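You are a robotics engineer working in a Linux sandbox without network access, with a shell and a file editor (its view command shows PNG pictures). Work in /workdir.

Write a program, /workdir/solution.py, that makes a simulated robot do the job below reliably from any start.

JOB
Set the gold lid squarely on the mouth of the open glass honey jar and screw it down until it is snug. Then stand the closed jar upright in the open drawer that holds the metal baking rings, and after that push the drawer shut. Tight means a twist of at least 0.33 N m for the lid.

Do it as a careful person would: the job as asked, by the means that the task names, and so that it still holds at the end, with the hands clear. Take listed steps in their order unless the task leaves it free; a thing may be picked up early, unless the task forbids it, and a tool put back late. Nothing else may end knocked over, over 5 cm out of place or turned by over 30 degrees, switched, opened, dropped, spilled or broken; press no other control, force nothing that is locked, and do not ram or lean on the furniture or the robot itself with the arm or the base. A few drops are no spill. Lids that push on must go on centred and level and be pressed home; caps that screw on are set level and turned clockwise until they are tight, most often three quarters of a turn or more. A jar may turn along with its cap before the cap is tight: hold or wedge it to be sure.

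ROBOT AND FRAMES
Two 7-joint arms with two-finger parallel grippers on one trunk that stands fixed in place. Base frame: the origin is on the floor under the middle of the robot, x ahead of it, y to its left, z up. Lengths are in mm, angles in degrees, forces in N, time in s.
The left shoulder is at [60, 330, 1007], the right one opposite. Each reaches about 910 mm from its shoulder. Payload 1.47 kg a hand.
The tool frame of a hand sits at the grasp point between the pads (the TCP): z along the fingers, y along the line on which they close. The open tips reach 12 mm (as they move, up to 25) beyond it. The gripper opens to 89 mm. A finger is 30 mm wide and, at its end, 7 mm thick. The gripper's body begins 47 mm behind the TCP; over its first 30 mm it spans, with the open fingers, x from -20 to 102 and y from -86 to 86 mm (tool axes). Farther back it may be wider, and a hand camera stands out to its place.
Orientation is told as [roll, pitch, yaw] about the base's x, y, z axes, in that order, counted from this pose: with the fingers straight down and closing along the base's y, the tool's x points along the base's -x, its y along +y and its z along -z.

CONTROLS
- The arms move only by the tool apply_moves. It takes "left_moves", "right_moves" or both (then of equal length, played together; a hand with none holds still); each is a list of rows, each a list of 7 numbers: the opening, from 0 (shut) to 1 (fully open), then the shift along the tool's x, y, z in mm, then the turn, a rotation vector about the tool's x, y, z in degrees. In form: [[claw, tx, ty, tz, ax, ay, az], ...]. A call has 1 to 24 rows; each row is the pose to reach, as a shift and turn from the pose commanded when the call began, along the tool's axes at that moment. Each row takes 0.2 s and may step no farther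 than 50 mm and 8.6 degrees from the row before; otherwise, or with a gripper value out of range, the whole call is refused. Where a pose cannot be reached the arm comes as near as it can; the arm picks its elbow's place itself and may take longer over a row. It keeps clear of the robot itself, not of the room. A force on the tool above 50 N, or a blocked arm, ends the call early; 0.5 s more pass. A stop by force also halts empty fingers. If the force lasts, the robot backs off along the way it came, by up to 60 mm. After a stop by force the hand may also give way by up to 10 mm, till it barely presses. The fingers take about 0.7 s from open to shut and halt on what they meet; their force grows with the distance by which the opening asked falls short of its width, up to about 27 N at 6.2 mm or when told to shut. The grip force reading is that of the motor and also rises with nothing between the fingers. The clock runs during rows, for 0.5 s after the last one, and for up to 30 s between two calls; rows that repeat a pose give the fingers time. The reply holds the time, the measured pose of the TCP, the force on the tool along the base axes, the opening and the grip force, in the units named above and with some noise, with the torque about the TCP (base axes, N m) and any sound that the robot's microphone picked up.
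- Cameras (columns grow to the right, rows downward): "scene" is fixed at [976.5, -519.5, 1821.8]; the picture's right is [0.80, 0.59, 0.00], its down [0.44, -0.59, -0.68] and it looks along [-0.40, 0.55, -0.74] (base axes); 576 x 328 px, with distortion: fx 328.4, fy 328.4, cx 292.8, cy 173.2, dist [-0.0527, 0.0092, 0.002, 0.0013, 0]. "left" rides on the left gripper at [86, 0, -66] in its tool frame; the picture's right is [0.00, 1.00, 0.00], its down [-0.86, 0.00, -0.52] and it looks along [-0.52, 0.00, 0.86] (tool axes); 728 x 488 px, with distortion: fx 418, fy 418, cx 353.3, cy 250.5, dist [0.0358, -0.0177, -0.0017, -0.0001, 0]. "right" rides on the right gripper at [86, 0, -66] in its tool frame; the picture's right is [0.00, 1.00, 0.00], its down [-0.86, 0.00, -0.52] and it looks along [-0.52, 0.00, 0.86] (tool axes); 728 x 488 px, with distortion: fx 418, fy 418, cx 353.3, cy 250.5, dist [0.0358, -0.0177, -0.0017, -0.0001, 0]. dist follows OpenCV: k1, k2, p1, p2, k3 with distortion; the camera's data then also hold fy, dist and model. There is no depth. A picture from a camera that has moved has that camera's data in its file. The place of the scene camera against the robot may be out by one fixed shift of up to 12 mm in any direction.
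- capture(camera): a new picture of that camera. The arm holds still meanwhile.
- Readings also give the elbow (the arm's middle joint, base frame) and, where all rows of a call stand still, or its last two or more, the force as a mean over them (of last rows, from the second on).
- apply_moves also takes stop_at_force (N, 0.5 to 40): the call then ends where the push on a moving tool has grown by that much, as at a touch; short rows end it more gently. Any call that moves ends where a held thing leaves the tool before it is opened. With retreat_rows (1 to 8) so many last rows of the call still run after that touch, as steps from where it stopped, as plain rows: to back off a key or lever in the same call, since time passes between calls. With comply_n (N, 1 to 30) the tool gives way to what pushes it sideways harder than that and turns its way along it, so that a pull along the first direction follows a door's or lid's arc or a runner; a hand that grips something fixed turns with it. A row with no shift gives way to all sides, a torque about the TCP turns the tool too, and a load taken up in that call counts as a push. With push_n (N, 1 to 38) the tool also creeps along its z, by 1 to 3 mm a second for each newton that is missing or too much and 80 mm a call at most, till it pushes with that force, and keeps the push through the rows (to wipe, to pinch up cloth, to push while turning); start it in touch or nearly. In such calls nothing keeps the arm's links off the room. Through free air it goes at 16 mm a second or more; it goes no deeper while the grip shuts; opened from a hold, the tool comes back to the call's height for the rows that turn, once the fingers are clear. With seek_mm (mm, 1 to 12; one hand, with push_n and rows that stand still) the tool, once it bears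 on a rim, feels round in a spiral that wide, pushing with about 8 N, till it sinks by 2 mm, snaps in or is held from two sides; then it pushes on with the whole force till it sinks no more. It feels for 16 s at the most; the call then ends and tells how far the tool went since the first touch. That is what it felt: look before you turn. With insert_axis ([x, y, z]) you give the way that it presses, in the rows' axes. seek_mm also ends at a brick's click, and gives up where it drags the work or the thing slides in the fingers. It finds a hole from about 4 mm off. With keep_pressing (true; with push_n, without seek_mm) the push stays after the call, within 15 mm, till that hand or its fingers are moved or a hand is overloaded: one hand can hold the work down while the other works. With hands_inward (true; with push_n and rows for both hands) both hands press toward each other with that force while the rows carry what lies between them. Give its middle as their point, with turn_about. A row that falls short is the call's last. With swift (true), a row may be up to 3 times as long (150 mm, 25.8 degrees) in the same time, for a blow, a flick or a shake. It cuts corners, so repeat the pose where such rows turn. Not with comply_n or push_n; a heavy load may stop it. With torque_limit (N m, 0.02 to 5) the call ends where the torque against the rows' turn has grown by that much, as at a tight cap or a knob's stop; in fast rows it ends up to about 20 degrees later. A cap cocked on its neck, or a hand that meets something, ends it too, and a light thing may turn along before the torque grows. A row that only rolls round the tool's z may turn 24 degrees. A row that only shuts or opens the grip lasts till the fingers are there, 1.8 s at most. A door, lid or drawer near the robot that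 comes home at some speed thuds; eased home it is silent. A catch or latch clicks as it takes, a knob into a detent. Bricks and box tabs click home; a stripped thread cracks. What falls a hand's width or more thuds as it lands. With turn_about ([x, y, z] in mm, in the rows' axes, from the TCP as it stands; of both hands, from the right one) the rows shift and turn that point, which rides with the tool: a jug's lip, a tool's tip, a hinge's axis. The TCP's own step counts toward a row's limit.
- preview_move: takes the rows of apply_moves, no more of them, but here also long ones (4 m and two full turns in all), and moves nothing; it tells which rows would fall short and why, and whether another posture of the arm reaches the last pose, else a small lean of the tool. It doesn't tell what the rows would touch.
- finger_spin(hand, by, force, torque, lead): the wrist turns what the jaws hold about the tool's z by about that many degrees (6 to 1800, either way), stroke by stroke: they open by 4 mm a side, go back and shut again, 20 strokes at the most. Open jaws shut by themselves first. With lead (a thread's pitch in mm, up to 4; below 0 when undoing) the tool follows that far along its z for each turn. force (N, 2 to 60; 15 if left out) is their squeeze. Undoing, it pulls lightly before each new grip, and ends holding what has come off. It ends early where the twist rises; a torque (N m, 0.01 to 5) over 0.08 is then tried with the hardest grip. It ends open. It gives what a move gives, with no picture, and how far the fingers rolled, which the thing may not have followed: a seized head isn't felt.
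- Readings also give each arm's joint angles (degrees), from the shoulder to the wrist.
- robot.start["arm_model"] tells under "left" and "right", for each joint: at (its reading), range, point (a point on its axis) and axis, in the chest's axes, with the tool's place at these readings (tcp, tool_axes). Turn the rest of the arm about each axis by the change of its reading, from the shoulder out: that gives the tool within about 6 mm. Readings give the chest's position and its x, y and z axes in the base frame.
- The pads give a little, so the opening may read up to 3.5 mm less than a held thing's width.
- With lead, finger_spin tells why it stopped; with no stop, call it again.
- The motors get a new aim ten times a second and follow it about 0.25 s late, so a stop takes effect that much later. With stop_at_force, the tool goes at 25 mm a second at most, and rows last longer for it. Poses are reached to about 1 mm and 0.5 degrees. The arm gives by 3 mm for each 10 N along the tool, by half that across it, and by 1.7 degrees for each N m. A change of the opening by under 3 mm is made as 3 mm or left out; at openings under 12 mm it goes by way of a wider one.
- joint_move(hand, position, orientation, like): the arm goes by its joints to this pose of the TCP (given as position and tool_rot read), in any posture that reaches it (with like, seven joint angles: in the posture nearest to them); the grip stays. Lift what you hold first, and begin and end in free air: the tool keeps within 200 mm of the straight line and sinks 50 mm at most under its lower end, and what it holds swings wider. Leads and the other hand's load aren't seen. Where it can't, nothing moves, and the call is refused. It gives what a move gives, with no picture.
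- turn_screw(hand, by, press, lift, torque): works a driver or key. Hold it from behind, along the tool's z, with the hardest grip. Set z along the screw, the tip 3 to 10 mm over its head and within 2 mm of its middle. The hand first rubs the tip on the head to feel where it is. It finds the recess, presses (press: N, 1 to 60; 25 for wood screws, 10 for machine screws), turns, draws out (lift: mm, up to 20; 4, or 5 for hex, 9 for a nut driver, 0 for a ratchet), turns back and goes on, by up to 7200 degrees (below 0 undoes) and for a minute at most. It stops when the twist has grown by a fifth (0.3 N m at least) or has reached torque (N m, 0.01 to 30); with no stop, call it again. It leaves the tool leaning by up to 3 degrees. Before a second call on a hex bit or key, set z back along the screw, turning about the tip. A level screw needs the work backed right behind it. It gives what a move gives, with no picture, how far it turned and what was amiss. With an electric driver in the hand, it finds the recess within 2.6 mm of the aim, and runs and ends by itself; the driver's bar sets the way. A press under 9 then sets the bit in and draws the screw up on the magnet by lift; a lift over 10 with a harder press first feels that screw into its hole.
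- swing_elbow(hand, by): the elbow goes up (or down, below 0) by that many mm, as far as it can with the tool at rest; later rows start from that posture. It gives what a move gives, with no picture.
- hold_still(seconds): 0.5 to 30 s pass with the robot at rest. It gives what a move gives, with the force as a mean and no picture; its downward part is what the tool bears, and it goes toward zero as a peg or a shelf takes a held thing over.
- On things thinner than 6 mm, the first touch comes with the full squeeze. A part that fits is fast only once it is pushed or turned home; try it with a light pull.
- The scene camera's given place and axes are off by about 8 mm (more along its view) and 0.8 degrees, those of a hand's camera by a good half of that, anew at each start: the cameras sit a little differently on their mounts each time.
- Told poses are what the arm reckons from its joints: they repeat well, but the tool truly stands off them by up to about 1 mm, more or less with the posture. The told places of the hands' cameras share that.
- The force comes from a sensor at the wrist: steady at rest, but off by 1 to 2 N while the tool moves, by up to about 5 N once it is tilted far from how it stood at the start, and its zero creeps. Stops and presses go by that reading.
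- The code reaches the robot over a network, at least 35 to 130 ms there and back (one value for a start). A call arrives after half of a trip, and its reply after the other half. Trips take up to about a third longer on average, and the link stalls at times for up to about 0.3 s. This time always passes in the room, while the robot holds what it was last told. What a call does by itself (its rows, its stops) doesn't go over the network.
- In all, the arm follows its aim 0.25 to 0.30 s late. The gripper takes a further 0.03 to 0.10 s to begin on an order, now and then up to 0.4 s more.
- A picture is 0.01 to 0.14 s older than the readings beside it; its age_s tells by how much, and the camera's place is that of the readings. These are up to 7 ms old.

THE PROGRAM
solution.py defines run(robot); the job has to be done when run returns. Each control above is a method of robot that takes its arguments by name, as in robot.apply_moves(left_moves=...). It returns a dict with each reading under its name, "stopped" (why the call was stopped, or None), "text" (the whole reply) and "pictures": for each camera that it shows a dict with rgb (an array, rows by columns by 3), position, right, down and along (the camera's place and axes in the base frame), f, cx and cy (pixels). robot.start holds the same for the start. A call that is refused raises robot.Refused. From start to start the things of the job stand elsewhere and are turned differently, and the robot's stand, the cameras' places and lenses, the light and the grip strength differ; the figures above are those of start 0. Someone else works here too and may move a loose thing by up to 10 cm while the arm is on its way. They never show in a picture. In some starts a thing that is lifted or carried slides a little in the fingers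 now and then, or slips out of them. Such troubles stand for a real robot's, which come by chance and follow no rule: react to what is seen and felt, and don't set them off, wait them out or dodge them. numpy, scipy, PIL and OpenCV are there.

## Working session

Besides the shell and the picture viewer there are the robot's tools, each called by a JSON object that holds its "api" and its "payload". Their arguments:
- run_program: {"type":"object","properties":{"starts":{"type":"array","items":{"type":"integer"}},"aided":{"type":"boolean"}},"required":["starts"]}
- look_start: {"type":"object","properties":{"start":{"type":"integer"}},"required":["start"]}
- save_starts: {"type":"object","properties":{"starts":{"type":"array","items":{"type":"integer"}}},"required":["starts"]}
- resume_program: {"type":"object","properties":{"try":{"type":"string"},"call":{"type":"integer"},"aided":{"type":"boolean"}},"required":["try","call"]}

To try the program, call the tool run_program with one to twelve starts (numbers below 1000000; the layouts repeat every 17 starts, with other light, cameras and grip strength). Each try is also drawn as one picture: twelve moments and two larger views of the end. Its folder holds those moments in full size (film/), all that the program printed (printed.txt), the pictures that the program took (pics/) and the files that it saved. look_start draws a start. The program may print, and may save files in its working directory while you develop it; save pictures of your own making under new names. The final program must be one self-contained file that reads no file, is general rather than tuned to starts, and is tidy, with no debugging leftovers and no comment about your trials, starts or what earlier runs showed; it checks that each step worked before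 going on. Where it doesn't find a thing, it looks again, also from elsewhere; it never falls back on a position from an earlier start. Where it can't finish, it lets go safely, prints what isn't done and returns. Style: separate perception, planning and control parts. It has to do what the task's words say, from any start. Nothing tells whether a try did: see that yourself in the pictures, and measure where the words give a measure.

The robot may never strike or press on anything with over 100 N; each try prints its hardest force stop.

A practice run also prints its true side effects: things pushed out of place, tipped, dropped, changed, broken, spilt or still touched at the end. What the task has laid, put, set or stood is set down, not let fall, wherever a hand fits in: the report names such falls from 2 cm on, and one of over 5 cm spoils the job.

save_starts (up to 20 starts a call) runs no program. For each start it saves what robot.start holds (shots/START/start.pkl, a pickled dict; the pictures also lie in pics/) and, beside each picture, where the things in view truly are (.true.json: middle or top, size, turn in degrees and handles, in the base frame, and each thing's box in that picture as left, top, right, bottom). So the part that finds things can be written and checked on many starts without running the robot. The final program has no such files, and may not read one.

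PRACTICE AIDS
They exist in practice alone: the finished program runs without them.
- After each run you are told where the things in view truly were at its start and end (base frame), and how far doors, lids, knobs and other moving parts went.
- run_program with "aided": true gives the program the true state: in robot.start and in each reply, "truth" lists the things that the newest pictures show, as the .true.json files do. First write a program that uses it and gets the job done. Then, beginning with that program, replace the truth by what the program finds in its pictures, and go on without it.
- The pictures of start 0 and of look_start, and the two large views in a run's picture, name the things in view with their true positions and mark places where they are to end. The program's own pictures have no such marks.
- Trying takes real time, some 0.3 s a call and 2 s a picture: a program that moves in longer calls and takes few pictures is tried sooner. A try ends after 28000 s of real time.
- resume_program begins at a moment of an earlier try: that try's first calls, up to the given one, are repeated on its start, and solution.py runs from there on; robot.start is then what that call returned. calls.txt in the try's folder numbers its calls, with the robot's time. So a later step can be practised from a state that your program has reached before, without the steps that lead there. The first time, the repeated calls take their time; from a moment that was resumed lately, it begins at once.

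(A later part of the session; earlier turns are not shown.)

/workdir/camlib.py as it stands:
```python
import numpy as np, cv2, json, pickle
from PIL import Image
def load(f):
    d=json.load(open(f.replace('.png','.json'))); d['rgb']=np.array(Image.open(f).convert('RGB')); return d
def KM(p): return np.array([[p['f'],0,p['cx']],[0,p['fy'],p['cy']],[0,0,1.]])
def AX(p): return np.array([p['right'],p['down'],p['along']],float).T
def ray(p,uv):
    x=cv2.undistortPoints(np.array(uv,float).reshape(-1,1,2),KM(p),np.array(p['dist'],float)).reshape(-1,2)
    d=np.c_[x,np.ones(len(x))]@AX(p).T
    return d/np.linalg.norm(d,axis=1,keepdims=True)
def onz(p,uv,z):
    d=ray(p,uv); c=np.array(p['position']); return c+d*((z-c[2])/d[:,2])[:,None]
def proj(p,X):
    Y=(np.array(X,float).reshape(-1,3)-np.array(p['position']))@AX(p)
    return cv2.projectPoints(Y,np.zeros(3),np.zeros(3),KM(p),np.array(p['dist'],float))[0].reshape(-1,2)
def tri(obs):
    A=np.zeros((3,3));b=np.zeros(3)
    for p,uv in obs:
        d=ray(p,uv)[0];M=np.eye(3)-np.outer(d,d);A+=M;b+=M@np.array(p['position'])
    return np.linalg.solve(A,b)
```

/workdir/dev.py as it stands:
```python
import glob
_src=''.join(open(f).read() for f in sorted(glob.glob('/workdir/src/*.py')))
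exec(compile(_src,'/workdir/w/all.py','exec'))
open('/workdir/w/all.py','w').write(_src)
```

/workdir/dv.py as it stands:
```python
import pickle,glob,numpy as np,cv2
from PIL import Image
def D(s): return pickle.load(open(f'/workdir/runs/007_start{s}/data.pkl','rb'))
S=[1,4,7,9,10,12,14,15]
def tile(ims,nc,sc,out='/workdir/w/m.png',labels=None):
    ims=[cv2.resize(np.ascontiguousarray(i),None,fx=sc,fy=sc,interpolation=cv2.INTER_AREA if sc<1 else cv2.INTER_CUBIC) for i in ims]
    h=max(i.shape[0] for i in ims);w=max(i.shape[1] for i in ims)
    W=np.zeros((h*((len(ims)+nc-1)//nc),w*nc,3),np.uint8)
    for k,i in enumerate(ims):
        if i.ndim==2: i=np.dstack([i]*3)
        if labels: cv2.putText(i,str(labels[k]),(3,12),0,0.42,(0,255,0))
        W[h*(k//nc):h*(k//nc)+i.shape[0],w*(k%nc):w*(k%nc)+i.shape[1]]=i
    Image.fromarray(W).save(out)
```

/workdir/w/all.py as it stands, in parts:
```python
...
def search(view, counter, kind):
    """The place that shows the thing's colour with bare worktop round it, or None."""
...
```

```bash
cd /workdir && cat src/g_control.py src/h_job.py
```

```text
# ------------------------------------------------------------------------------------------------
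# Control
# ------------------------------------------------------------------------------------------------

FINGERS_DOWN = np.diag([-1.0, 1.0, -1.0])
GUARD_FORCE = 7.0
SNUG_TWIST, LEAST_TWIST = 0.44, 0.38
GREATEST_LEAN = 3.5


class Trouble(Exception):
    """A step did not work. The hands can back out, and the step can be tried again."""


class Refusal(Trouble):
    """The robot refused a call, and nothing moved."""


class Link:
    """The robot and its newest readings."""

    def __init__(self, robot):
        self.robot, self.reply = robot, robot.start

    def call(self, control, **arguments):
        """Run a control that moves or waits. Tells why it was stopped, if it was."""
        try:
            self.reply = getattr(self.robot, control)(**arguments)
        except self.robot.Refused as refusal:
            raise Refusal(f"{control} was refused: {refusal}") from None
        return self.reply["stopped"]

    def picture(self, camera):
        return self.robot.capture(camera=camera)["pictures"][camera]


class Hand:
    """One arm with its gripper and its camera."""

    def __init__(self, link, side):
        self.link, self.side = link, side
        self.arm = Arm(link.robot.start, side)
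        self.opening = 1.0
        self.mount, self.tint = np.zeros(6), None
        self.load, self.way_back, self.unladen = None, [], 0.0

    def reading(self, name):
        return np.array(self.link.reply[f"{self.side}_{name}"], float)

    @property
    def position(self):
        return self.reading("position")

    @property
    def axes(self):
        turn = Rotation.from_euler("xyz", self.reading("tool_rot"), degrees=True)
        return turn.as_matrix() @ FINGERS_DOWN

    @property
    def pose(self):
        x, y, z = self.axes.T
        return Pose(self.position, heading_of(y) + 90, np.degrees(np.arctan2(x[2], -z[2])))

    def view_of(self, picture):
        place, axes = camera_pose(self.mount)
        return View(picture, self.position + self.axes @ place, self.axes @ axes, self.tint)

    def look(self):
        return self.view_of(self.link.picture(self.side))

    def play(self, steps, **options):
        """Run rows of shifts and turns. Tells whether they were ended early."""
        rows = [[self.opening, *map(float, step)] for step in steps]
        stopped = self.link.call("apply_moves", **{f"{self.side}_moves": rows}, **options)
        if self.load and self.reading("finger_gap") < self.load.pinch_width - 8:
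            self.lose_load()
        return bool(stopped)

    def lose_load(self):
        name, self.load = self.load.name, None
        raise Trouble(f"the {name} slipped from the {self.side} hand")

    def glide(self, pose, pace, force=None):
        """Go straight toward a pose, by pace a row. Tells whether a touch ended the move."""
        here = self.pose
        start, end = self.arm.unwound(here), self.arm.unwound(pose)
        shift, turn = pose.position - here.position, np.hypot(end - start, pose.tilt - here.tilt)
        count = int(max(np.linalg.norm(shift) / pace, turn / 6)) + 1
        part = np.minimum(np.arange(1, count + 2) / count, 1)
        way = Pose(here.position + part[:, None] * shift, start + part * (end - start),
                   here.tilt + part * (pose.tilt - here.tilt))
        options = {"stop_at_force": float(force)} if force else {}
        for rows in np.array_split(np.arange(len(part)), (len(part) + 23) // 24):
            shifts = (way[rows].position - self.position) @ self.axes
            turns = Rotation.from_matrix(self.axes.T @ way[rows].axes).as_rotvec(degrees=True)
            if self.play(np.hstack([shifts, turns]), **options):
                return True
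        return False

    def move(self, pose, guarded=False):
        """Go straight to a pose; a guarded move is slow and ends at a light touch."""
        if self.glide(pose, 18 if self.load or guarded else 35, GUARD_FORCE if guarded else None):
            raise Trouble(f"the {self.side} hand met something on its way")
        if np.linalg.norm(self.position - pose.position) > 6:
            raise Trouble(f"the {self.side} hand fell short of its aim")

    def swing(self, pose):
        """Go by the joints to a pose in free air, in the elbow-up posture."""
        joints, _ = self.arm.solve(pose[None])
        angles = Rotation.from_matrix(pose.axes @ FINGERS_DOWN).as_euler("xyz", degrees=True)
        if self.link.call("joint_move", hand=self.side, position=pose.position.tolist(),
                          orientation=angles.tolist(), like=joints[0].tolist()):
            raise Trouble(f"the {self.side} arm was stopped on its way")

    def go_above(self, pose):
        """Take the empty hand by way of free air to the gate above a pose."""
        if self.position[2] < TRAVEL_HEIGHT - 10:
            self.glide(self.arm.gate(self.pose), 35)
        for lift in (0, 10, 20, 30):
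            with suppress(Refusal):
                return self.swing(self.arm.gate(pose).moved(lift * UP))
        raise Refusal(f"the {self.side} arm finds no way to where it is needed")

    def travel(self, pose):
        self.go_above(pose)
        if np.linalg.norm(self.position - pose.position) > 3:
            self.move(pose)

    def park(self):
        if np.linalg.norm(self.position - self.arm.parked.position) > 10:
            self.travel(self.arm.parked)

    def set_opening(self, opening):
        self.opening = opening
        self.play(np.zeros((1, 6)))

    def grip(self, name, width):
        self.set_opening(0.0)
        if abs(self.reading("finger_gap") - width) > 4.5:
            raise Trouble(f"the {self.side} hand did not get a proper hold of the {name}")

    def take(self, kind, pose):
        """Pinch a thing in this pose; from now on it is the hand's load."""
        self.move(pose)
        self.unladen = self.reading("contact_force")[2]
        self.grip(kind.name, kind.pinch_width)
        self.load, self.way_back = kind, [pose]

    def check_weight(self):
        borne = self.unladen - self.reading("contact_force")[2]
        if borne < self.load.weight - 2.3:
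            self.lose_load()

    def carry(self, *poses, guarded=False):
        """Take the load through these poses, and remember the way."""
        for pose in poses:
            self.move(pose, guarded)
            self.way_back.append(pose)

    def carry_low(self, lifted, *poses):
        """Carry the load just over the worktop, and stop at once if it comes to rest on that."""
        self.carry(lifted)
        self.check_weight()
        for pose in poses:
            for _ in range(3):
                stopped = self.glide(pose, 18, 3)
                self.check_weight()
                if not stopped:
                    break
            else:
                raise Trouble(f"the {self.load.name} met something on its way")
            self.way_back.append(pose)

    def set_down(self, pose):
        """Lower the load until it stands, at about the height that this pose expects."""
        touched = (self.glide(pose.moved(6 * UP), 18, GUARD_FORCE)
                   or self.glide(pose.moved(-8 * UP), 1.2, 3.5))
        if not touched or self.position[2] > pose.position[2] + 16:
            raise Trouble(f"the {self.load.name} did not come to stand where it should")

    def let_go(self, distance=STANDOFF):
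        self.load = None
        self.set_opening(1.0)
        self.glide(self.pose.backed(distance), 25)

    def put_back(self):
        """Retrace the way and stand the load where it was taken up."""
        for pose in reversed(self.way_back[1:]):
            self.move(pose, guarded=True)
        self.set_down(self.way_back[0])

    def back_out(self):
        """Put a load back, let go and draw back."""
        if self.load:
            with reported("While putting back"):
                self.put_back()
        if self.opening < 1 or self.position[2] < TRAVEL_HEIGHT - STANDOFF:
            self.let_go()


@contextmanager
def reported(occasion):
    """Print a trouble instead of passing it on."""
    try:
        yield
    except Trouble as trouble:
        print(f"{occasion}: {trouble}.")


class Scout:
    """Points the hands' cameras at the kitchen, and keeps what they have seen."""

    def __init__(self, link, hands):
        self.link, self.hands = link, hands
        self.arms = {side: hand.arm for side, hand in hands.items()}
        self.counter = self.drawer = None
        self.kinds = (OPEN_JAR, LID)
        self.feet, self.unsure = {}, set()

    @property
    def room(self):
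        return Room(self.counter).with_drawer(self.drawer) if self.drawer else Room(self.counter)

    def take_turn(self, side):
        """Give one hand the workplace to itself."""
        self.hands[SIDES[side == "left"]].park()
        return self.hands[side]

    def aim(self, sides, target, tilts):
        """Point a hand's camera at a target. Gives the hand, or None if none can."""
        side, pose = plan_look({side: self.arms[side] for side in sides}, self.room, target, tilts)
        if pose is not None:
            with suppress(Refusal):
                self.take_turn(side).travel(pose)
                return self.hands[side]
        return None

    def along_counter(self, origin, inward, z):
        """Places along the counter, beginning with the one nearest to the origin."""
        along = self.counter.local(origin)[1] + np.array([0, -200, 200, -400, 400])
        return self.counter.grid([inward], along, z)[0]

    def find_counter(self):
        self.counter = find_counter(map(View, self.link.robot.start["pictures"].values()))
        for side, heading in product(SIDES, (0.0, 45.0, -45.0)):
            if self.counter is None:
                hand = self.take_turn(side)
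                hand.travel(replace(hand.arm.parked, heading=heading, tilt=45.0))
                self.counter = find_counter([hand.look()])
        if self.counter is None:
            raise Trouble("the counter is not to be seen")

    def calibrate(self, hand):
        """Look at the hand's own fingers against the worktop, to learn how its camera sits."""
        best = 0.35
        for target in self.along_counter(hand.arm.shoulder, 260, WORKTOP):
            if best < 0.65 and self.aim([hand.side], target, (50, 60, 70)):
                picture = self.link.picture(hand.side)
                mount, share = fit_mount(picture, hand.reading("finger_gap"))
                if share > best:
                    best, hand.mount, hand.tint = share, mount, worktop_tint(picture)
                    self.note_things(hand.view_of(picture))
        if hand.tint is None:
            raise Trouble(f"the {hand.side} camera does not show its fingers clearly")

    def looks_at_drawer(self):
        """Views down along the counter's front, first of the drawer as it was last seen."""
        targets = [self.drawer.places[self.drawer.room.argmax()]] if self.drawer else []
        for side in ("right", "left"):
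            targets.extend(self.along_counter(self.arms[side].shoulder, -95, DRAWER_RIM))
        for target in targets:
            hand = self.aim(SIDES, at_height(target, DRAWER_RIM), (30, 38))
            if hand:
                yield hand.look()

    def find_drawer(self):
        """Find the open drawer, and with it the counter's edge more exactly. Gives the view."""
        for view in self.looks_at_drawer():
            counter = find_counter([view])
            if counter and abs(counter.heading - self.counter.heading) < 4:
                drawer = find_drawer(view, counter)
                if drawer:
                    self.counter, self.drawer = counter, drawer
                    return view
        raise Trouble("no open drawer with rings is to be seen")

    def survey(self):
        self.find_counter()
        for hand in self.hands.values():
            self.calibrate(hand)
        self.find_drawer()

    def note(self, kind, foot):
        self.feet[kind] = at_height(foot, WORKTOP)
        self.unsure.discard(kind)

    def note_things(self, view):
        for kind in self.kinds:
            foot = spot(view, self.counter, kind)
            if foot is not None:
                self.note(kind, foot)

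    def knows(self, kind):
        return kind in self.feet and kind not in self.unsure

    def places_to_look(self, kind):
        if kind in self.feet:
            yield SIDES, self.feet[kind]
        hint = search(View(self.link.picture("scene")), self.counter, kind)
        if hint is not None:
            yield SIDES, hint
        for place, side in product(self.along_counter(np.array([600, 0, 0]), 180, WORKTOP), SIDES):
            yield [side], place

    def find(self, kind):
        """The foot of a thing on the worktop; it is looked for unless its place is known."""
        places = self.places_to_look(kind)
        while not self.knows(kind):
            sides, place = next(places, (None, None))
            if place is None:
                raise Trouble(f"the {kind.name} is not to be seen on the worktop")
            hand = self.aim(sides, place, (40, 50, 60, 70))
            if hand:
                self.note_things(hand.look())
        return self.feet[kind]

    def look_again(self, hand, kind, foot):
        """Check that a thing has not been moved from this foot. Tells whether it was seen."""
        self.unsure.add(kind)
        self.note_things(hand.look())
        if np.linalg.norm(self.feet[kind] - foot) > 20:
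            raise Trouble(f"the {kind.name} has been moved")
        return self.knows(kind)


class Closer:
    """Sets the lid on the jar that the holder grips, and screws it down."""

    def __init__(self, holder, capper, heading, foot):
        self.holder, self.capper, self.heading = holder, capper, heading
        self.foot, _, share = fit_thing(holder.look(), MOUTH, foot, 4, rise=0.5)
        if share < MOUTH.least_share:
            raise Trouble("the jar's mouth is not to be seen")
        self.axis, self.turned = self.foot, 0.0

    def pinch(self, height, swing=0.0):
        """The capper's pose with the lid at this height over the jar's foot."""
        lid = at_height(self.axis, self.foot[2] + height)
        return pinch_pose(LID, lid, self.heading + swing, 0)

    def see_lid(self, height):
        """How far the lid is from this height over the jar's foot, and how far it leans."""
        view, expected = self.holder.look(), self.foot + height * UP
        fits = [fit_thing(view, NEAR_LID, expected + rise * UP, 6, rise=3, lean=4)
                for rise in (0, -6, 6, 12)]
        foot, lean, share = max(fits, key=lambda fit: fit[2])
        if share < NEAR_LID.least_share or not shows_gold(view, foot):
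            raise Trouble("the lid is not to be seen over the jar")
        return foot - expected, np.linalg.norm(lean)

    def check_lid(self, height):
        offset, lean = self.see_lid(height)
        if lean > GREATEST_LEAN or abs(offset[2]) > 1.8:
            raise Trouble("the lid does not sit squarely on the jar")

    def bring(self):
        """Lift the lid and bring it in from the side, past the holder's camera, over the mouth."""
        aside, above = direction(self.heading + 90), self.pinch(LID_ARRIVING)
        aside *= np.sign((self.capper.position - self.foot) @ aside)
        self.capper.carry(self.capper.pose.backed(), above.moved(110 * aside))
        self.capper.carry(above, guarded=True)

    def centre(self, nudge):
        """Bring the lid by sight to hover over the mouth. Gives the capper's pose for that."""
        for _ in range(5):
            offset, lean = self.see_lid(LID_HOVERING)
            hover = Pose(self.capper.position - offset + nudge, self.heading, 0.0)
            slide = hover.position - self.pinch(LID_HOVERING).position
            if lean > GREATEST_LEAN or np.any(np.abs(slide) > [6, 6, 9]):
                raise Trouble("the lid has shifted in the fingers")
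            if np.linalg.norm((offset - nudge) / [0.6, 0.6, 4]) < 1:
                break
            self.capper.move(hover)
        return hover

    def seat(self):
        """Lower the lid over the neck until it rests on the thread; try anew where it catches."""
        forward = direction(self.heading)
        for nudge in (0, 0, 0.7, -0.7):
            hover = self.centre(nudge * forward)
            seated = hover.moved((LID_SEATED - LID_HOVERING) * UP)
            self.capper.glide(seated.moved(-5 * UP), 1.5, 3)
            if self.capper.position[2] < seated.position[2] + 2.5:
                slide = (self.capper.position - self.foot) @ forward
                self.axis = self.capper.position - (slide - np.clip(slide, -1, 1)) * forward
                self.capper.load, self.turned = None, 0.0
                return self.check_lid(LID_SEATED)
            self.capper.move(hover)
        raise Trouble("the lid does not go over the jar's neck")

    def regrip(self, swing):
        """Take a new grip on the lid. Gives the wrist's torque reading with nothing held."""
        height = np.clip(LID_SEATED - self.turned / 360 * PITCH, LID_TIGHT, LID_SEATED)
        self.capper.set_opening(0.8)
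        self.capper.move(self.pinch(height, swing))
        idle = self.capper.reading("wrist_torque")[2]
        self.capper.grip(LID.name, LID.pinch_width)
        return idle

    def turn(self, angles, **options):
        """Roll the capper clockwise through these angles. Tells whether a twist ended that."""
        before = self.capper.pose.heading
        stopped = self.capper.play([[0, 0, 0, 0, 0, angle] for angle in angles], **options)
        self.turned += wrap(before - self.capper.pose.heading)
        return stopped

    def screw_down(self):
        """Turn the lid in strokes, and in small steps once it bites. Gives the twist reached."""
        idle, twists, bites = self.regrip(STROKE / 2), [], False
        while self.turned < 720 and len(twists) < 16 and max(twists, default=0) < SNUG_TWIST:
            stroke = wrap(self.capper.pose.heading - self.heading) + STROKE / 2
            if stroke < 6:
                idle = self.regrip(STROKE / 2)
            elif not bites:
                angles = np.linspace(0, stroke, int(stroke / 5) + 2)[1:]
                bites = self.turn(angles, push_n=4, torque_limit=0.12)
            else:
                self.turn([3, 3])
                twists.append(self.capper.reading("wrist_torque")[2] - idle)
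                bites = max(twists[-3:]) > 0.1
                if twists[-1] > 0.25 and self.turned < 120:
                    raise Trouble("the lid binds before it is down")
        if max(twists, default=0) < LEAST_TWIST:
            raise Trouble("the lid does not get tight")
        self.capper.let_go(45)
        self.check_lid(LID_TIGHT)
        return max(twists)

    def unscrew(self):
        for stroke in range(int(self.turned / STROKE + 1.5)):
            self.regrip(-STROKE / 2)
            if self.turn(np.linspace(0, -STROKE, 15)[1:], torque_limit=0.3 if stroke else 1.0):
                break

    def set_on(self):
        self.bring()
        self.seat()

    def mend(self):
        """Take the lid off and seat it anew, unless it sits squarely at the start of its thread."""
        self.capper.let_go(45)
        self.capper.move(self.pinch(LID_SEATED + 45))
        offset, lean = self.see_lid(LID_SEATED)
        if self.turned > STROKE:
            self.unscrew()
        elif lean > GREATEST_LEAN or offset[2] > 1.8:
            self.capper.move(self.pinch(LID_SEATED).moved(offset), guarded=True)
            self.capper.grip(LID.name, LID.pinch_width)
        else:
            return
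        self.capper.move(self.capper.pose.backed(LID_ARRIVING - LID_SEATED), guarded=True)
        self.capper.load = LID
        self.capper.move(self.pinch(LID_ARRIVING))
        self.seat()

    def close(self):
        """Close the jar, mending matters where the lid ends up wrongly on it. Gives the twist."""
        for prepare in (self.set_on, self.mend, self.mend, self.mend):
            with reported("Trouble with the lid"):
                prepare()
                return self.screw_down()
            if self.capper.load or not shows_gold(self.holder.look(), self.foot + LID_SEATED * UP):
                break
        raise Trouble("the jar is not closed yet")


# ------------------------------------------------------------------------------------------------
# The job
# ------------------------------------------------------------------------------------------------

class Job:
    """The steps of the job. Each raises Trouble where one of its checks fails."""

    def __init__(self, robot):
        self.link = Link(robot)
        self.hands = {side: Hand(self.link, side) for side in SIDES}
        self.scout = Scout(self.link, self.hands)
        self.place_in_drawer = None

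    def reach_for(self, hand, kind, foot, grip):
        """Bring the open fingers round a thing, checking on the way that it still stands there.

        Gives the foot as last seen, and the grip pose that goes with it.
        """
        hand.go_above(grip.backed())
        self.scout.look_again(hand, kind, foot)
        hand.move(grip.backed())
        if not self.scout.look_again(hand, kind, foot):
            raise Trouble(f"the {kind.name} is no longer to be seen where it was")
        seen = self.scout.feet[kind]
        self.scout.unsure.add(kind)
        if np.linalg.norm(seen - foot) > 4:
            hand.move(grip.moved(seen - foot).backed())
        hand.move(grip.moved(seen - foot), guarded=True)
        close, _, share = fit_thing(hand.look(), kind, seen, 5)
        if share < kind.least_share / 2 or np.linalg.norm(close - seen) > 8:
            raise Trouble(f"the {kind.name} is not between the fingers")
        return close, grip.moved(close - foot)

    def pick(self, hand, kind, foot, grip):
        _, grip = self.reach_for(hand, kind, foot, grip)
        hand.take(kind, grip)

    def shift(self, kind, foot, carry):
        """Carry a thing, upright and just above the worktop, to its goal and stand it there."""
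        if carry is None:
            raise Trouble(f"no hand can bring the {kind.name} to where it is needed")
        hand = self.scout.take_turn(carry.side)
        self.pick(hand, kind, foot, carry.pick)
        hand.carry_low(*plan_route(hand.arm, self.scout.room, hand.way_back[0], carry.place))
        hand.set_down(carry.place)
        hand.let_go()
        return hand

    def arrange(self):
        """Get jar and lid to stand where both hands can work on them."""
        scout = self.scout
        jar, lid = scout.find(OPEN_JAR), scout.find(LID)
        capping = plan_capping(scout.arms, scout.room, jar, lid, scout.drawer)
        if capping is None:
            scout.unsure.update(scout.kinds)
            raise Trouble("there is no place where both hands can reach the jar")
        if capping.fetch:
            self.shift(OPEN_JAR, jar, capping.fetch)
            scout.note(OPEN_JAR, capping.foot)
        room = scout.room.with_thing(OPEN_JAR, capping.foot)
        if plan_pinch(scout.arms[capping.capper], room, LID, lid, 0)[0] is None:
            fetch = plan_lid_fetch(scout.arms, room, lid, capping)
            self.shift(LID, lid, fetch)
            scout.note(LID, fetch.goal)
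        return capping

    def hold_jar(self, capping):
        """Grip the jar from the side, so that it cannot turn along with its lid."""
        holder = self.scout.take_turn(capping.holder)
        planned = hold_pose(capping.foot, capping.heading)
        foot, grip = self.reach_for(holder, OPEN_JAR, capping.foot, planned)
        holder.move(grip)
        holder.grip(OPEN_JAR.name, 2 * OPEN_JAR.radius)
        self.link.call("hold_still", seconds=0.5)
        return Closer(holder, self.hands[capping.capper], capping.heading, foot)

    def pick_lid(self, closer):
        holder, lid = closer.holder, self.scout.feet[LID]
        centres, radii = holder.arm.balls(holder.reading("joint angles")[None])
        room = self.scout.room.with_thing(OPEN_JAR, closer.foot).with_balls(centres[0], radii)
        grip, _, _ = plan_pinch(closer.capper.arm, room, LID, lid, 0)
        if grip is None:
            raise Trouble("the lid cannot be taken up beside the jar")
        self.pick(closer.capper, LID, lid, grip)

    def close_jar(self):
        closer = self.hold_jar(self.arrange())
        self.pick_lid(closer)
        twist = closer.close()
        closer.holder.let_go()
        self.scout.kinds = (CLOSED_JAR,)
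        self.scout.note(CLOSED_JAR, closer.foot)
        print(f"The lid is on, with a twist of {twist:.2f} N m.")

    def stow_jar(self):
        scout, view = self.scout, self.scout.find_drawer()
        if self.place_in_drawer is None or not stands_at(view, self.place_in_drawer):
            jar = scout.find(CLOSED_JAR)
            carry = plan_stowing(scout.arms, scout.room, jar, scout.drawer)
            self.place_in_drawer = carry and carry.goal
            if not stands_at(self.shift(CLOSED_JAR, jar, carry).look(), carry.goal):
                raise Trouble("the jar is not to be seen standing in the drawer")
        print("The jar stands in the drawer.")

    def push_home(self, hand, touch):
        """Push with the shut fingertips, the last part slowly. Tells whether the drawer stopped
        where it is shut."""
        inward = direction(self.scout.counter.heading)
        home = touch.moved((SHUT_FRONT - self.scout.drawer.front) * inward)
        hand.glide(touch.moved(10 * inward), 2, 38)
        hand.glide(home.moved(-45 * inward), 10, 38)
        for force in (20, 38):
            stopped = hand.glide(home.moved(20 * inward), 1.5, force)
            is_home = stopped and abs((hand.position - home.position) @ inward) < 9
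            if is_home:
                break
        hand.glide(hand.pose.moved(-40 * inward), 20)
        return is_home

    def shut_drawer(self):
        scout = self.scout
        side, touch = plan_push(scout.arms, Room(scout.counter), scout.drawer)
        if touch is None:
            raise Trouble("no hand can reach the drawer's front")
        hand, before = scout.take_turn(side), touch.moved(-25 * direction(scout.counter.heading))
        hand.travel(before.backed())
        hand.set_opening(0.0)
        hand.move(before, guarded=True)
        if not self.push_home(hand, touch):
            raise Trouble("the drawer did not come home")
        hand.let_go()
        view = next(scout.looks_at_drawer(), None)
        if view is None or stands_out(view, scout.counter, scout.drawer):
            raise Trouble("the drawer is not to be seen shut")
        print("The drawer is shut.")

    def back_out(self):
        """Free the hands, the upright one first: it works above the other."""
        for hand in sorted(self.hands.values(), key=lambda hand: hand.pose.tilt):
            with reported("While backing out"):
                hand.back_out()

    def persist(self, step, tries):
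        """Try a step until it works, backing out after each failure. Tells whether it worked."""
        for _ in range(tries):
            with reported("Trouble"):
                step()
                return True
            self.back_out()
        return False


def run(robot):
    job = Job(robot)
    steps = (("find the counter and the drawer", job.scout.survey, 2),
             ("screw the lid onto the jar", job.close_jar, 7),
             ("stand the jar in the drawer", job.stow_jar, 6),
             ("push the drawer shut", job.shut_drawer, 2))
    for number, (_, step, tries) in enumerate(steps):
        if not job.persist(step, tries):
            print("Not done: " + "; ".join(name for name, _, _ in steps[number:]) + ".")
            break
    for hand in job.hands.values():
        job.persist(hand.park, 2)
```

```bash
cd /workdir && ls runs | tail -12 && ls runs/012_start9 && cat lg.py t_l.py t_p.py && head -c 1200 runs/012_start9/calls.txt && python3 lg.py 012_start9 "does not go over" 32 2
```

```text
011_start37
011_start39
011_start41
012_start1
012_start21
012_start25
012_start27
012_start32
012_start34
012_start36
012_start37
012_start9
calls.txt
film
film.png
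log.txt
pics
printed.txt
solution.py
views.pkl
import sys,re
def short(l):
    l=re.sub(r' q\[.*?\]','',l); l=l.replace("'stop_at_force'",'saf').replace('honey ','').replace('.0,',',').replace('.0]',']')
    l=re.sub(r'\(left hand\)|\(right hand\)','',l); return l[:175]
L=open(f'runs/{sys.argv[1]}/log.txt').read().split('\n')
idx=[i for i,l in enumerate(L) if re.search(sys.argv[2],l)]
k=int(sys.argv[5]) if len(sys.argv)>5 else 0
i=idx[k]
for l in L[max(i-int(sys.argv[3]),0):i+int(sys.argv[4])]:
    if not l.startswith('## fit'): print(short(l))
from t_e import *
from camlib import load
import glob,re
def runviews(run):
    V=pickle.load(open(f'{run}/views.pkl','rb')); caps=[int(l.split()[0]) for l in open(f'{run}/log.txt') if re.match(r'\d+ capture',l)]
    files=sorted(f for f in glob.glob(f'{run}/pics/*.png') if not f.split('/')[-1].startswith('000'))
    m=dict(zip(caps,files)); out={}
    for v in V:
        pic=load(m[v['n']]); v['pic']=pic; v['file']=m[v['n']]; v['view']=View(pic,v['position'],v['axes'],v['tint']); out[v['n']]=v
    return out
def draw(v,profile,params,sc=3,box=None,col=(0,255,0)):
    px,_=round_outline(v['view'],profile)(np.array(params,float)); P=px(np.array(params,float))
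    if box is None:
        c=P.mean(0).astype(int); box=(max(c[0]-160,0),max(c[1]-80,0),320,160)
    x,y,w,h=box; im=cv2.resize(v['pic']['rgb'][y:y+h,x:x+w],None,fx=sc,fy=sc,interpolation=cv2.INTER_CUBIC)
    for p in P: cv2.circle(im,tuple(((p-[x,y]+.5)*sc-.5).round().astype(int).tolist()),1,col,-1)
    return im
if __name__=='__main__':
    V=runviews('runs/008_start13')
    tile([V[n]['pic']['rgb'] for n in (31,43,45,71)],2,1.0,labels=[31,43,45,71])
from t_e import *
import sys
def lidpos(s):
    T=truecounter(s); return at_height(np.array([*DD[s%17],0])+T.axes@[94,425,0],910)
def world(s):
    st=start(s); C=truecounter(s); arms={k:Arm(st,k) for k in SIDES}; u0=C.local(np.array([*DD[s],0]))[1]
    pl=C.grid(np.arange(-130,-50,10),u0+np.arange(150,210,10),739).reshape(-1,3); L=C.local(pl)
    rm=np.minimum(np.minimum(L[:,0]+174,253-(L[:,1]-u0)),L[:,1]-u0-112)
    dr=Drawer(u0,-188,pl,rm); return arms,C,dr,np.array([*truth(s)['honey jar']['centre'][:2],910.]),lidpos(s)
def P(p): return None if p is None else f'{p.position.round()} h{p.heading:.0f} t{p.tilt:.0f}'
def CC(c): return None if c is None else f'{c.side} {P(c.pick)} -> {P(c.place)} c{c.cost:.1f}'
if __name__=='__main__':
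  for s in map(int,sys.argv[1:]) if sys.argv[1:] else range(17):
    arms,C,dr,jar,lid=world(s); room=Room(C).with_drawer(dr); t=time.time()
    cp=plan_capping(arms,room,jar,lid,dr); t1=time.time()-t
    print('==',s,'jar',jar,'lid',lid.round(),round(t1,1))
    if cp is None: print('NONE'); continue
    print('  spot',cp.foot.round(),'n',C.local(cp.foot)[0].round(),cp.holder,'holds',round(cp.heading),'fetch',CC(cp.fetch))
    print('  stow',CC(plan_stowing(arms,room,cp.foot,dr)))
    q,_=arms[cp.holder].solve(hold_pose(cp.foot[None],np.array([cp.heading]))); c,r=arms[cp.holder].balls(q)
    p,_,cost=plan_pinch(arms[cp.capper],room.with_thing(OPEN_JAR,cp.foot).with_balls(c[0],r),LID,lid,0)
    sd,pp=plan_push(arms,Room(C),dr)
    print('  lid',P(p),round(cost,1),'push',sd,P(pp))
    st=plan_stowing(arms,room,cp.foot,dr); print('  route',[P(p) for p in plan_route(arms[st.side],room,st.pick,st.place)])
1 4.0 s joint_move
2 7.7 s joint_move
3 7.7 s capture
4 10.1 s joint_move
5 12.8 s joint_move
6 13.9 s apply_moves
7 13.9 s capture
8 16.1 s joint_move
9 16.1 s capture
10 16.3 s capture
11 18.6 s joint_move
12 20.4 s apply_moves
13 20.5 s capture
14 23.7 s joint_move
15 23.7 s capture
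16 25.1 s apply_moves
17 25.2 s capture
18 30.1 s apply_moves
19 30.2 s capture
20 31.2 s apply_moves
21 33.0 s apply_moves
22 34.5 s apply_moves
23 44.1 s apply_moves
24 53.2 s apply_moves
25 54.8 s apply_moves
26 56.0 s apply_moves
27 57.8 s apply_moves
28 59.0 s apply_moves
29 60.9 s joint_move
30 61.0 s capture
31 63.0 s apply_moves
32 63.1 s capture
33 68.1 s apply_moves
34 68.1 s capture
35 69.2 s apply_moves
36 70.7 s apply_moves
37 71.8 s hold_still
38 71.8 s capture
39 73.6 s joint_move
40 73.6 s capture
41 75.4 s apply_moves
42 75.4 s capture
43 80.3 s apply_moves
44 80.4 s capture
45 81.4 s apply_moves
46 83.2 s apply_moves
47 85.2 s apply_moves
48 88.9 s apply_moves
49 94.1 s apply_moves
50 94.2 s capture
51 95.4 s apply_moves
52 100.6 s apply_moves
53 105.0 s apply_moves
54 109.5 s apply_moves
55 112.9 s apply_moves
56 114.1 s apply_moves
57 115.9 s apply_moves
58 117.1 s apply_moves
59 85 t161.9 apply l p[421.9, 348, 1038.1] r[-0.2, 0.2, -118] F[-0.2, 0.2, -0.3] T0.0 g58.9 {saf: 7.0} 
86 capture right [('jar', [422, 351, 958], 0, -103.0), ('lid', [422, 348, 1022], 0, -66.0)]
## see 100.0 [ 0.4 -1.1  3.6] lean 0.5 0.73
87 t163.1 apply l p[421.5, 348.8, 1034] r[0, -0.5, -118] F[-0.1, 0, -0.3] T0.01 g58.9  
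88 capture right [('jar', [422, 351, 958], 0, -103.0), ('lid', [421, 349, 1017], 1, -66.0)]
## see 100.0 [ 0.  -0.4 -0.5] lean 1.1 0.75
89 t165.1 apply l p[421.3, 349.2, 1029.5] r[0.2, 0, -118] F[-0.5, 0, -0.1] T0.01 g58.9 {saf: 3.0} ["stopped in row 6 : the force on the tool changed by as much as was asked; t
90 t166.1 apply l p[420.9, 349.1, 1034.9] r[-0.3, 0.2, -118] F[-0.1, 0.4, -0.5] T0.01 g58.9  
91 capture right [('jar', [422, 351, 958], 0, -103.0), ('lid', [421, 349, 1018], 0, -66.0)]
## see 100.0 [-0.3  0.2  0.4] lean 0.6 0.7
92 t168.2 apply l p[421.8, 349, 1029.6] r[0.2, -0.1, -118] F[-0.5, 0, 1.6] T0.03 g58.9 {saf: 3.0} ["stopped in row 7 : the force on the tool changed by as much as was asked; t
93 t169.2 apply l p[421.4, 349, 1034.1] r[0.2, -0.1, -118] F[-0.6, 0.2, -0.3] T0.02 g58.9  
94 capture right [('jar', [422, 351, 958], 0, -103.0), ('lid', [422, 349, 1018], 0, -66.0)]
## see 100.0 [ 0.3  0.  -0.4] lean 0.7 0.74
95 t170.3 apply l p[421.1, 349.2, 1035.1] r[-0.3, 0.1, -118.5] F[-0.2, 0.1, -0.4] T0.02 g58.9  
96 capture right [('jar', [422, 351, 958], 0, -103.0), ('lid', [421, 349, 1019], 0, -66.0)]
## see 100.0 [-0.1  0.2  0.7] lean 0.6 0.73
97 t171.6 apply l p[421.9, 350, 1033.9] r[0.2, -0.1, -118] F[0.1, 0.1, -0.6] T0.01 g58.9  
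98 capture right [('jar', [422, 351, 958], 0, -103.0), ('lid', [422, 350, 1018], 0, -66.0)]
## see 100.0 [ 0.7  0.7 -0.3] lean 0.6 0.71
99 t173.5 apply l p[421.7, 349.5, 1029.5] r[-0.2, 0.2, -118] F[-0.5, 0, -0.1] T0.02 g58.9 {saf: 3.0} ["stopped in row 6 : the force on the tool changed by as much as was asked
100 t174.5 apply l p[421.1, 350.4, 1033.5] r[0.2, -0.1, -118] F[-0.2, -0.2, -0.8] T0.02 g58.9  
101 capture right [('jar', [422, 351, 958], 0, -103.0), ('lid', [421, 350, 1017], 0, -66.0)]
## see 100.0 [-0.2  1.2 -0.9] lean 0.7 0.69
102 t175.7 apply l p[421.2, 347.8, 1034.6] r[0.2, -0.1, -118] F[-0.3, 0.3, -0.4] T0.02 g58.9  
103 capture right [('jar', [422, 351, 958], 0, -103.0), ('lid', [421, 348, 1018], 0, -66.0)]
## see 100.0 [ 0.1 -1.1  0.1] lean 0.6 0.74
104 t176.9 apply l p[420.8, 348.7, 1034.6] r[-0.3, 0.1, -118.5] F[-0.6, 0.1, -0.3] T0.01 g58.9  
105 capture right [('jar', [422, 351, 958], 0, -103.0), ('lid', [421, 349, 1018], 0, -66.0)]
## see 100.0 [-0.5 -0.2  0.2] lean 0.4 0.69
106 t179.0 apply l p[421, 348.7, 1029.5] r[0.2, -0.1, -118] F[-0.6, 0.1, 0.4] T0.02 g58.9 {saf: 3.0} ["stopped in row 6 : the force on the tool changed by as much as was asked
107 t180.0 apply l p[421.1, 348.7, 1034.7] r[-0.3, 0.1, -118] F[-0.5, -0.1, -0.5] T0.02 g58.9  
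## Trouble with the lid: the lid does not go over the jar's neck.
## Trouble: the jar is not closed yet.
```

```bash
cd /workdir && cat faults.py && cat t_n.py t_o.py t_r.py
```

```text
import os,re,numpy as np
def patch(dev):
    s=int(re.search(r'start(\d+)',os.getcwd())[1]); import json
    faults=json.load(open('/workdir/faults.json')).get(str(s),[])
    if not hasattr(dev,'_f'): dev._f={(c,n):getattr(c,n) for c,n in ((dev.Closer,'check_lid'),(dev.Closer,'centre'),(dev.Closer,'bring'),(dev.Job,'pick_lid'),(dev.Job,'hold_jar'),(dev,'stands_at'),(dev.Hand,'set_down'),(dev.Job,'stow_jar'),(dev.Job,'arrange'))}
    for (c,n),f in dev._f.items(): setattr(c,n,f)
    O={n:f for (c,n),f in dev._f.items()}; todo=set(faults)
    def once(k):
        if k in todo: todo.discard(k); dev.print('Inject '+k); return True
    def check(self,h):
        O['check_lid'](self,h)
        if h==dev.LID_SEATED and once('seatcheck') or h==dev.LID_TIGHT and once('tightcheck'): raise dev.Trouble('injected')
    dev.Closer.check_lid=check
    def centre(self,nudge):
        hover=O['centre'](self,nudge)
        if once('askew'):
            self.capper.move(hover.moved(4*dev.direction(self.heading)-3*dev.UP)); self.capper.set_opening(0.8)
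            self.capper.load=None; raise dev.Trouble('injected')
        if once('offcentre'): hover=hover.moved(2.5*dev.direction(self.heading)); self.capper.move(hover)
        return hover
    dev.Closer.centre=centre
    def bring(self):
        if once('droplid'):
            aside, above = dev.direction(self.heading + 90), self.pinch(dev.LID_ARRIVING)
            aside *= np.sign((self.capper.position - self.foot) @ aside)
            self.capper.carry(self.capper.pose.backed(), above.moved(110 * aside))
            self.capper.set_opening(0.8); self.capper.load=None; raise dev.Trouble('injected')
        O['bring'](self)
    dev.Closer.bring=bring
    def pick_lid(self,closer):
        if once('lidmoved'): self.scout.feet[dev.LID]=self.scout.feet[dev.LID]+90*dev.direction(self.scout.counter.heading+20)
        O['pick_lid'](self,closer)
    dev.Job.pick_lid=pick_lid
    def hold(self,capping):
        if once('jarmoved'):
            capping=dev.replace(capping,foot=capping.foot+90*dev.direction(capping.heading)); self.scout.feet[dev.OPEN_JAR]=capping.foot
        return O['hold_jar'](self,capping)
    dev.Job.hold_jar=hold
    def stow(self):
        if once('closedmoved'): self.scout.feet[dev.CLOSED_JAR]=self.scout.feet[dev.CLOSED_JAR]+90*dev.direction(self.scout.counter.heading-90)
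        O['stow_jar'](self)
    dev.Job.stow_jar=stow
    dev.stands_at=lambda v,f: False if once('unseen') else O['stands_at'](v,f)
    def sd(self,pose):
        if self.load is dev.CLOSED_JAR and once('putback'): raise dev.Trouble('injected')
        O['set_down'](self,pose)
    dev.Hand.set_down=sd
    def cycles(job,kind,n):
        sc=job.scout
        for k in range(n):
            def one():
                foot=sc.find(kind); loc=sc.counter.local(foot); room=sc.room
                goals=sc.counter.grid([110,150],loc[1]+np.array([-1,1])*130,dev.WORKTOP).reshape(-1,3)
                if kind is dev.OPEN_JAR:
                    lid=sc.find(dev.LID); goals=goals[np.linalg.norm(goals-lid,axis=1)>110]
                    goals=goals[[min(np.linalg.norm(np.linspace(foot,g,20)-lid,axis=1))>75 for g in goals]]
                if len(goals)==0: return
                c=dev.plan_carry(sc.arms,room,kind,foot,goals)
                job.shift(kind,foot,c); sc.note(kind,c.goal)
            job.persist(one,1)
    def stow2(self):
        if once('cycles'): cycles(self,dev.CLOSED_JAR,6)
        stow(self)
    dev.Job.stow_jar=stow2
from t_l import *
import os
def dataset():
    out=[]
    for run in sorted(glob.glob('runs/0*_start*')):
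        if not os.path.exists(run+'/views.pkl'): continue
        try: V=runviews(run)
        except Exception as e: print(run,e); continue
        for n,v in V.items():
            if not v.get('truth'): continue
            T={t['name']:t for t in v['truth']}
            if 'honey jar' not in T: continue
            jar=np.array(T['honey jar']['centre'],float)
            z=v['R'][:,2]
            if abs(z[2])>0.3 or np.linalg.norm((v['p']-jar)[:2])>10: continue
            lid=np.array(T['lid']['centre'],float) if 'lid' in T else None
            if lid is not None and np.linalg.norm((lid-jar)[:2])>15: lid=None
            v.update(run=run,jar=jar,lid=lid,tilt=T['lid'].get('tilt') if lid is not None else None); v.pop('view'); v.pop('truth')
            out.append(v)
    return out
if __name__=='__main__':
    D=dataset(); pickle.dump(D,open('w/near.pkl','wb')); print(len(D),sum(v['lid'] is not None for v in D))
    L=[v for v in D if v['lid'] is not None and 1004.5<v['lid'][2]<1008]
    print(len(L))
    tile([v['pic']['rgb'][90:460,140:580] for v in L],6,0.6,labels=[v['run'][5:]+':'+str(v['n']) for v in L])
from t_l import *
import dev
DS=pickle.load(open('w/near.pkl','rb'))
for v in DS: v['view']=View(v['pic'],v['position'],v['axes'],v['tint'])
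def mouth(v):
    c=[u for u in DS if u['run']==v['run'] and u['n']<=v['n'] and u['lid'] is None and np.linalg.norm(u['p']-v['p'])<3.0]
    if not c: return None
    u=c[-1]
    if 'mouth' not in u: u['mouth']=fit_thing(u['view'],MOUTH,at_height(u['jar'],910),4,rise=0.5)[0]
    return u['mouth']
def show(v,params,det,reach=6,sc=2):
    px,N=round_outline(v['view'],LID_PROFILE)(params); P=px(params)
    off,f=find_edges(v['view'],P,N,reach,det)
    c=P.mean(0).astype(int); x,y,w,h=max(c[0]-230,0),max(c[1]-175,0),460,350
    im=cv2.resize(v['pic']['rgb'][y:y+h,x:x+w],None,fx=sc,fy=sc,interpolation=cv2.INTER_CUBIC)
    im=(255*(im/255.)**0.6).astype(np.uint8)
    for p,n,o,k in zip(P,N,off,f):
        cv2.circle(im,tuple(((p-[x,y]+.5)*sc-.5).round().astype(int).tolist()),1,(0,0,255),-1)
        if k: cv2.circle(im,tuple(((p+n*o-[x,y]+.5)*sc-.5).round().astype(int).tolist()),2,(0,200,0),-1)
    return im
if __name__=='__main__':
    ims=[]
    for run,n,h in (('010_start32',96,88.8),('010_start32',94,102),('010_start21',64,108),('010_start33',55,88.8)):
        v=[u for u in DS if u['run'].endswith(run) and u['n']==n][0]; m=mouth(v); print(v['tint'],m,v['lid'])
        fits=[fit_thing(v['view'],NEAR_LID,m+UP*(h+r),6,rise=3,lean=4) for r in (0,-6,6)]
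        for f in fits: print(f[0]-m-UP*h,f[1],f[2])
        f=fits[0]
        ims.append(show(v,np.r_[m+UP*h,0,0],end_of_metal,12))
    tile(ims,2,0.85)
from t_o import *
import sys
def mk(th=4,dark=True,dth=2.5):
    def det(colours, slope):
        place = np.arange(slope.shape[1])
        ridge = (slope > th) & (slope >= cv2.dilate(slope, np.ones((1, 3)))) & (across(whiteness(colours), 0, 1) > 0.7)
        rim = slope * ridge * (place == (ridge * place).max(1, keepdims=True))
        before_worktop = whiteness(colours[:, -6:]).mean(1, keepdims=True) > 0.7
        gold = end_of(goldness)(colours, slope)
        if dark:
            level=colours[...,1]
            contrast=100*np.linalg.norm(np.gradient(np.log(colours+15),axis=1),axis=-1)
            shade=contrast*(across(level,1,0)<110)*(across(goldness(colours),1,0)>0.7)*(across(np.log(level+15),1,-1)>0.08)*(contrast>dth)
            gold=np.where(gold.max(1,keepdims=True)>1.5,gold,shade)
        return np.where(before_worktop, rim, gold)
    return det
def evaluate(kind,lean=4,verbose=True):
    R=[]
    for v in DS:
        if v['lid'] is None or v['lid'][2]>1032: continue
        m=mouth(v)
        if m is None: continue
        h=v['lid'][2]-917; nominal=102 if h>95 else 88.8 if h>87.5 else 86
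        fits=[fit_thing(v['view'],kind,m+UP*(nominal+r),6,rise=3,lean=lean) for r in (0,-6,6)]
        f=max(fits,key=lambda f:f[2]); e=f[0]-m-UP*h-at_height(v['lid']-v['jar'],0)
        hd=heading_of(v['R'][:,2]); A=Counter(hd,0).axes
        e=e@A; l=np.r_[f[1],0]@A; v['fit']=f
        R.append([nominal,*e,l[0],l[1],f[2],np.ptp([g[0][2] for g in fits])])
        if verbose and (abs(e[0])>1.5 or abs(e[2])>1.5 or np.hypot(*l[:2])>2.2 or f[2]<0.5): print(' ',v['run'][5:],v['n'],h,e,l[:2],'%.2f'%f[2])
    R=np.array(R)
    for k in (102,88.8,86): r=R[R[:,0]==k]; print(k,len(r),r[:,1:].mean(0),r[:,1:].std(0),'minshare %.2f'%r[:,6].min())
    return R
if __name__=='__main__':
    print('old level'); evaluate(NEAR_LID,0.01)
    for a in ((4,False),(4,True),(3,True)):
        print('new',a); evaluate(replace(NEAR_LID,detector=mk(*a)))
    print('new level'); evaluate(replace(NEAR_LID,detector=mk()),0.01)
```

```bash
cd /workdir && cat t_e.py | head -40; python3 - <<'E'
import glob,re
for run in sorted(glob.glob('runs/0[01]*_start*')):
    if int(run[5:8])<8: continue
    try: L=open(run+'/log.txt').read().split('\n')
    except: continue
    out=[]
    for i,l in enumerate(L):
        if l.startswith('## fit mouth'): out.append('M'+l.split()[-1])
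        m=re.search(r"p\[.*?, .*?, (10[123]\d\.\d)\].*g5[89].*\{'stop_at_force': 3.0\}",l)
        if m and L[i-1].startswith('## see'): out.append(m[1])
    print(run[5:],' '.join(out))
E
```

```text
from dev import *
from dv import *
import json,time
np.set_printoptions(suppress=True,linewidth=200,precision=2)
def truth(s):
    th={}
    for c in ('scene','left','right'):
        for t in json.load(open(f'shots/{s}/pics/000_{c}.true.json'))['things']: th.setdefault(t['name'],t)
    return th
DD={0:(842,-84),1:(585,-505),2:(771,57),3:(842,-14),5:(913,-84)}
for k in(4,9,15,16):DD[k]=DD[0]
for k in(6,7,8,10,11,12,13,14):DD[k]=(771,-14)
def truecounter(s):
    s%=17; h=0 if s==1 else 45
    return Counter(h,direction(h)@[*DD[s],0]-50)
def start(s): return pickle.load(open(f'shots/{s}/start.pkl','rb'))
def calibrated(s):
    X=D(s); M={}
    try: return X,pickle.load(open(f'w/mount{s}.pkl','rb'))
    except FileNotFoundError: pass
    for side in SIDES:
        (m,sup),x=max(((fit_mount(x['pic'],x['gap']),x) for x in X if x['side']==side),key=lambda a:a[0][1]); M[side]=(m,worktop_tint(x['pic'])); print(s,side,sup,M[side][1])
    pickle.dump(M,open(f'w/mount{s}.pkl','wb')); return X,M
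def cview(x,M):
    p,A=camera_pose(M[x['side']][0]); return View(x['pic'],x['p']+x['R']@p,x['R']@A,M[x['side']][1])
if __name__=='__main__':
  for s in range(17):
    st=start(s); V=[View(st['pictures'][c]) for c in('scene','left','right')]; T=truecounter(s); out=[]
    for vs in (V,V[:1],V[1:2],V[2:]):
        t=time.time(); c=find_counter(vs)
        out.append('None' if c is None else f'{c.heading-T.heading:.1f} {c.local(T.world([0,T.local(np.array([*DD[s],0]))[1]+250,0]))[0]:.0f}')
    print(s,out,round(time.time()-t,2))
  for s in S:
    X,M=calibrated(s); T=truecounter(s); out=[]
    for x in X:
        if x['tag']=='drawer':
            c=find_counter([cview(x,M)])
            out.append('None' if c is None else f'{c.heading-T.heading:.2f} {c.local(T.world([0,T.local(np.array([*DD[s],0]))[1]+175,0]))[0]:.1f}')
    print(s,out)
008_start13 
009_start0 
009_start1 
009_start11 
009_start2 
009_start3 
009_start5 
009_start7 
009_start9 
010_start18 M0.50 1021.6
010_start21 M0.51 1021.8
010_start23 M0.55 1022.0
010_start25 M0.55 1021.5
010_start27 M0.59 M0.61 1021.6
010_start29 M0.54 1021.5
010_start31 M0.56 1022.0
010_start32 M0.53 M0.60 1016.1
010_start33 M0.56 1021.5
011_start32 M0.56 1028.7 1028.9 1028.7 1017.5
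011_start34 M0.62 1022.4
011_start36 M0.48 M0.54 1021.8 1021.1
011_start37 M0.55 M0.54 M0.55 M0.56 1028.5 1021.5
011_start39 M0.56 M0.60 1028.7 1021.3
011_start41 M0.54 M0.57 1028.5 1021.3
012_start1 M0.51 1015.8
012_start21 M0.53 M0.55 1028.9 1028.8 1021.5
012_start25 M0.52 1021.9
012_start27 M0.58 M0.59 1021.9
012_start32 M0.50 1021.8
012_start34 M0.63 1022.5
012_start36 M0.55 1021.3
012_start37 M0.55 M0.55 1021.1
012_start9 M0.44 M0.45 1029.5 1029.6 1029.5 1029.5 M0.51 1021.2
```

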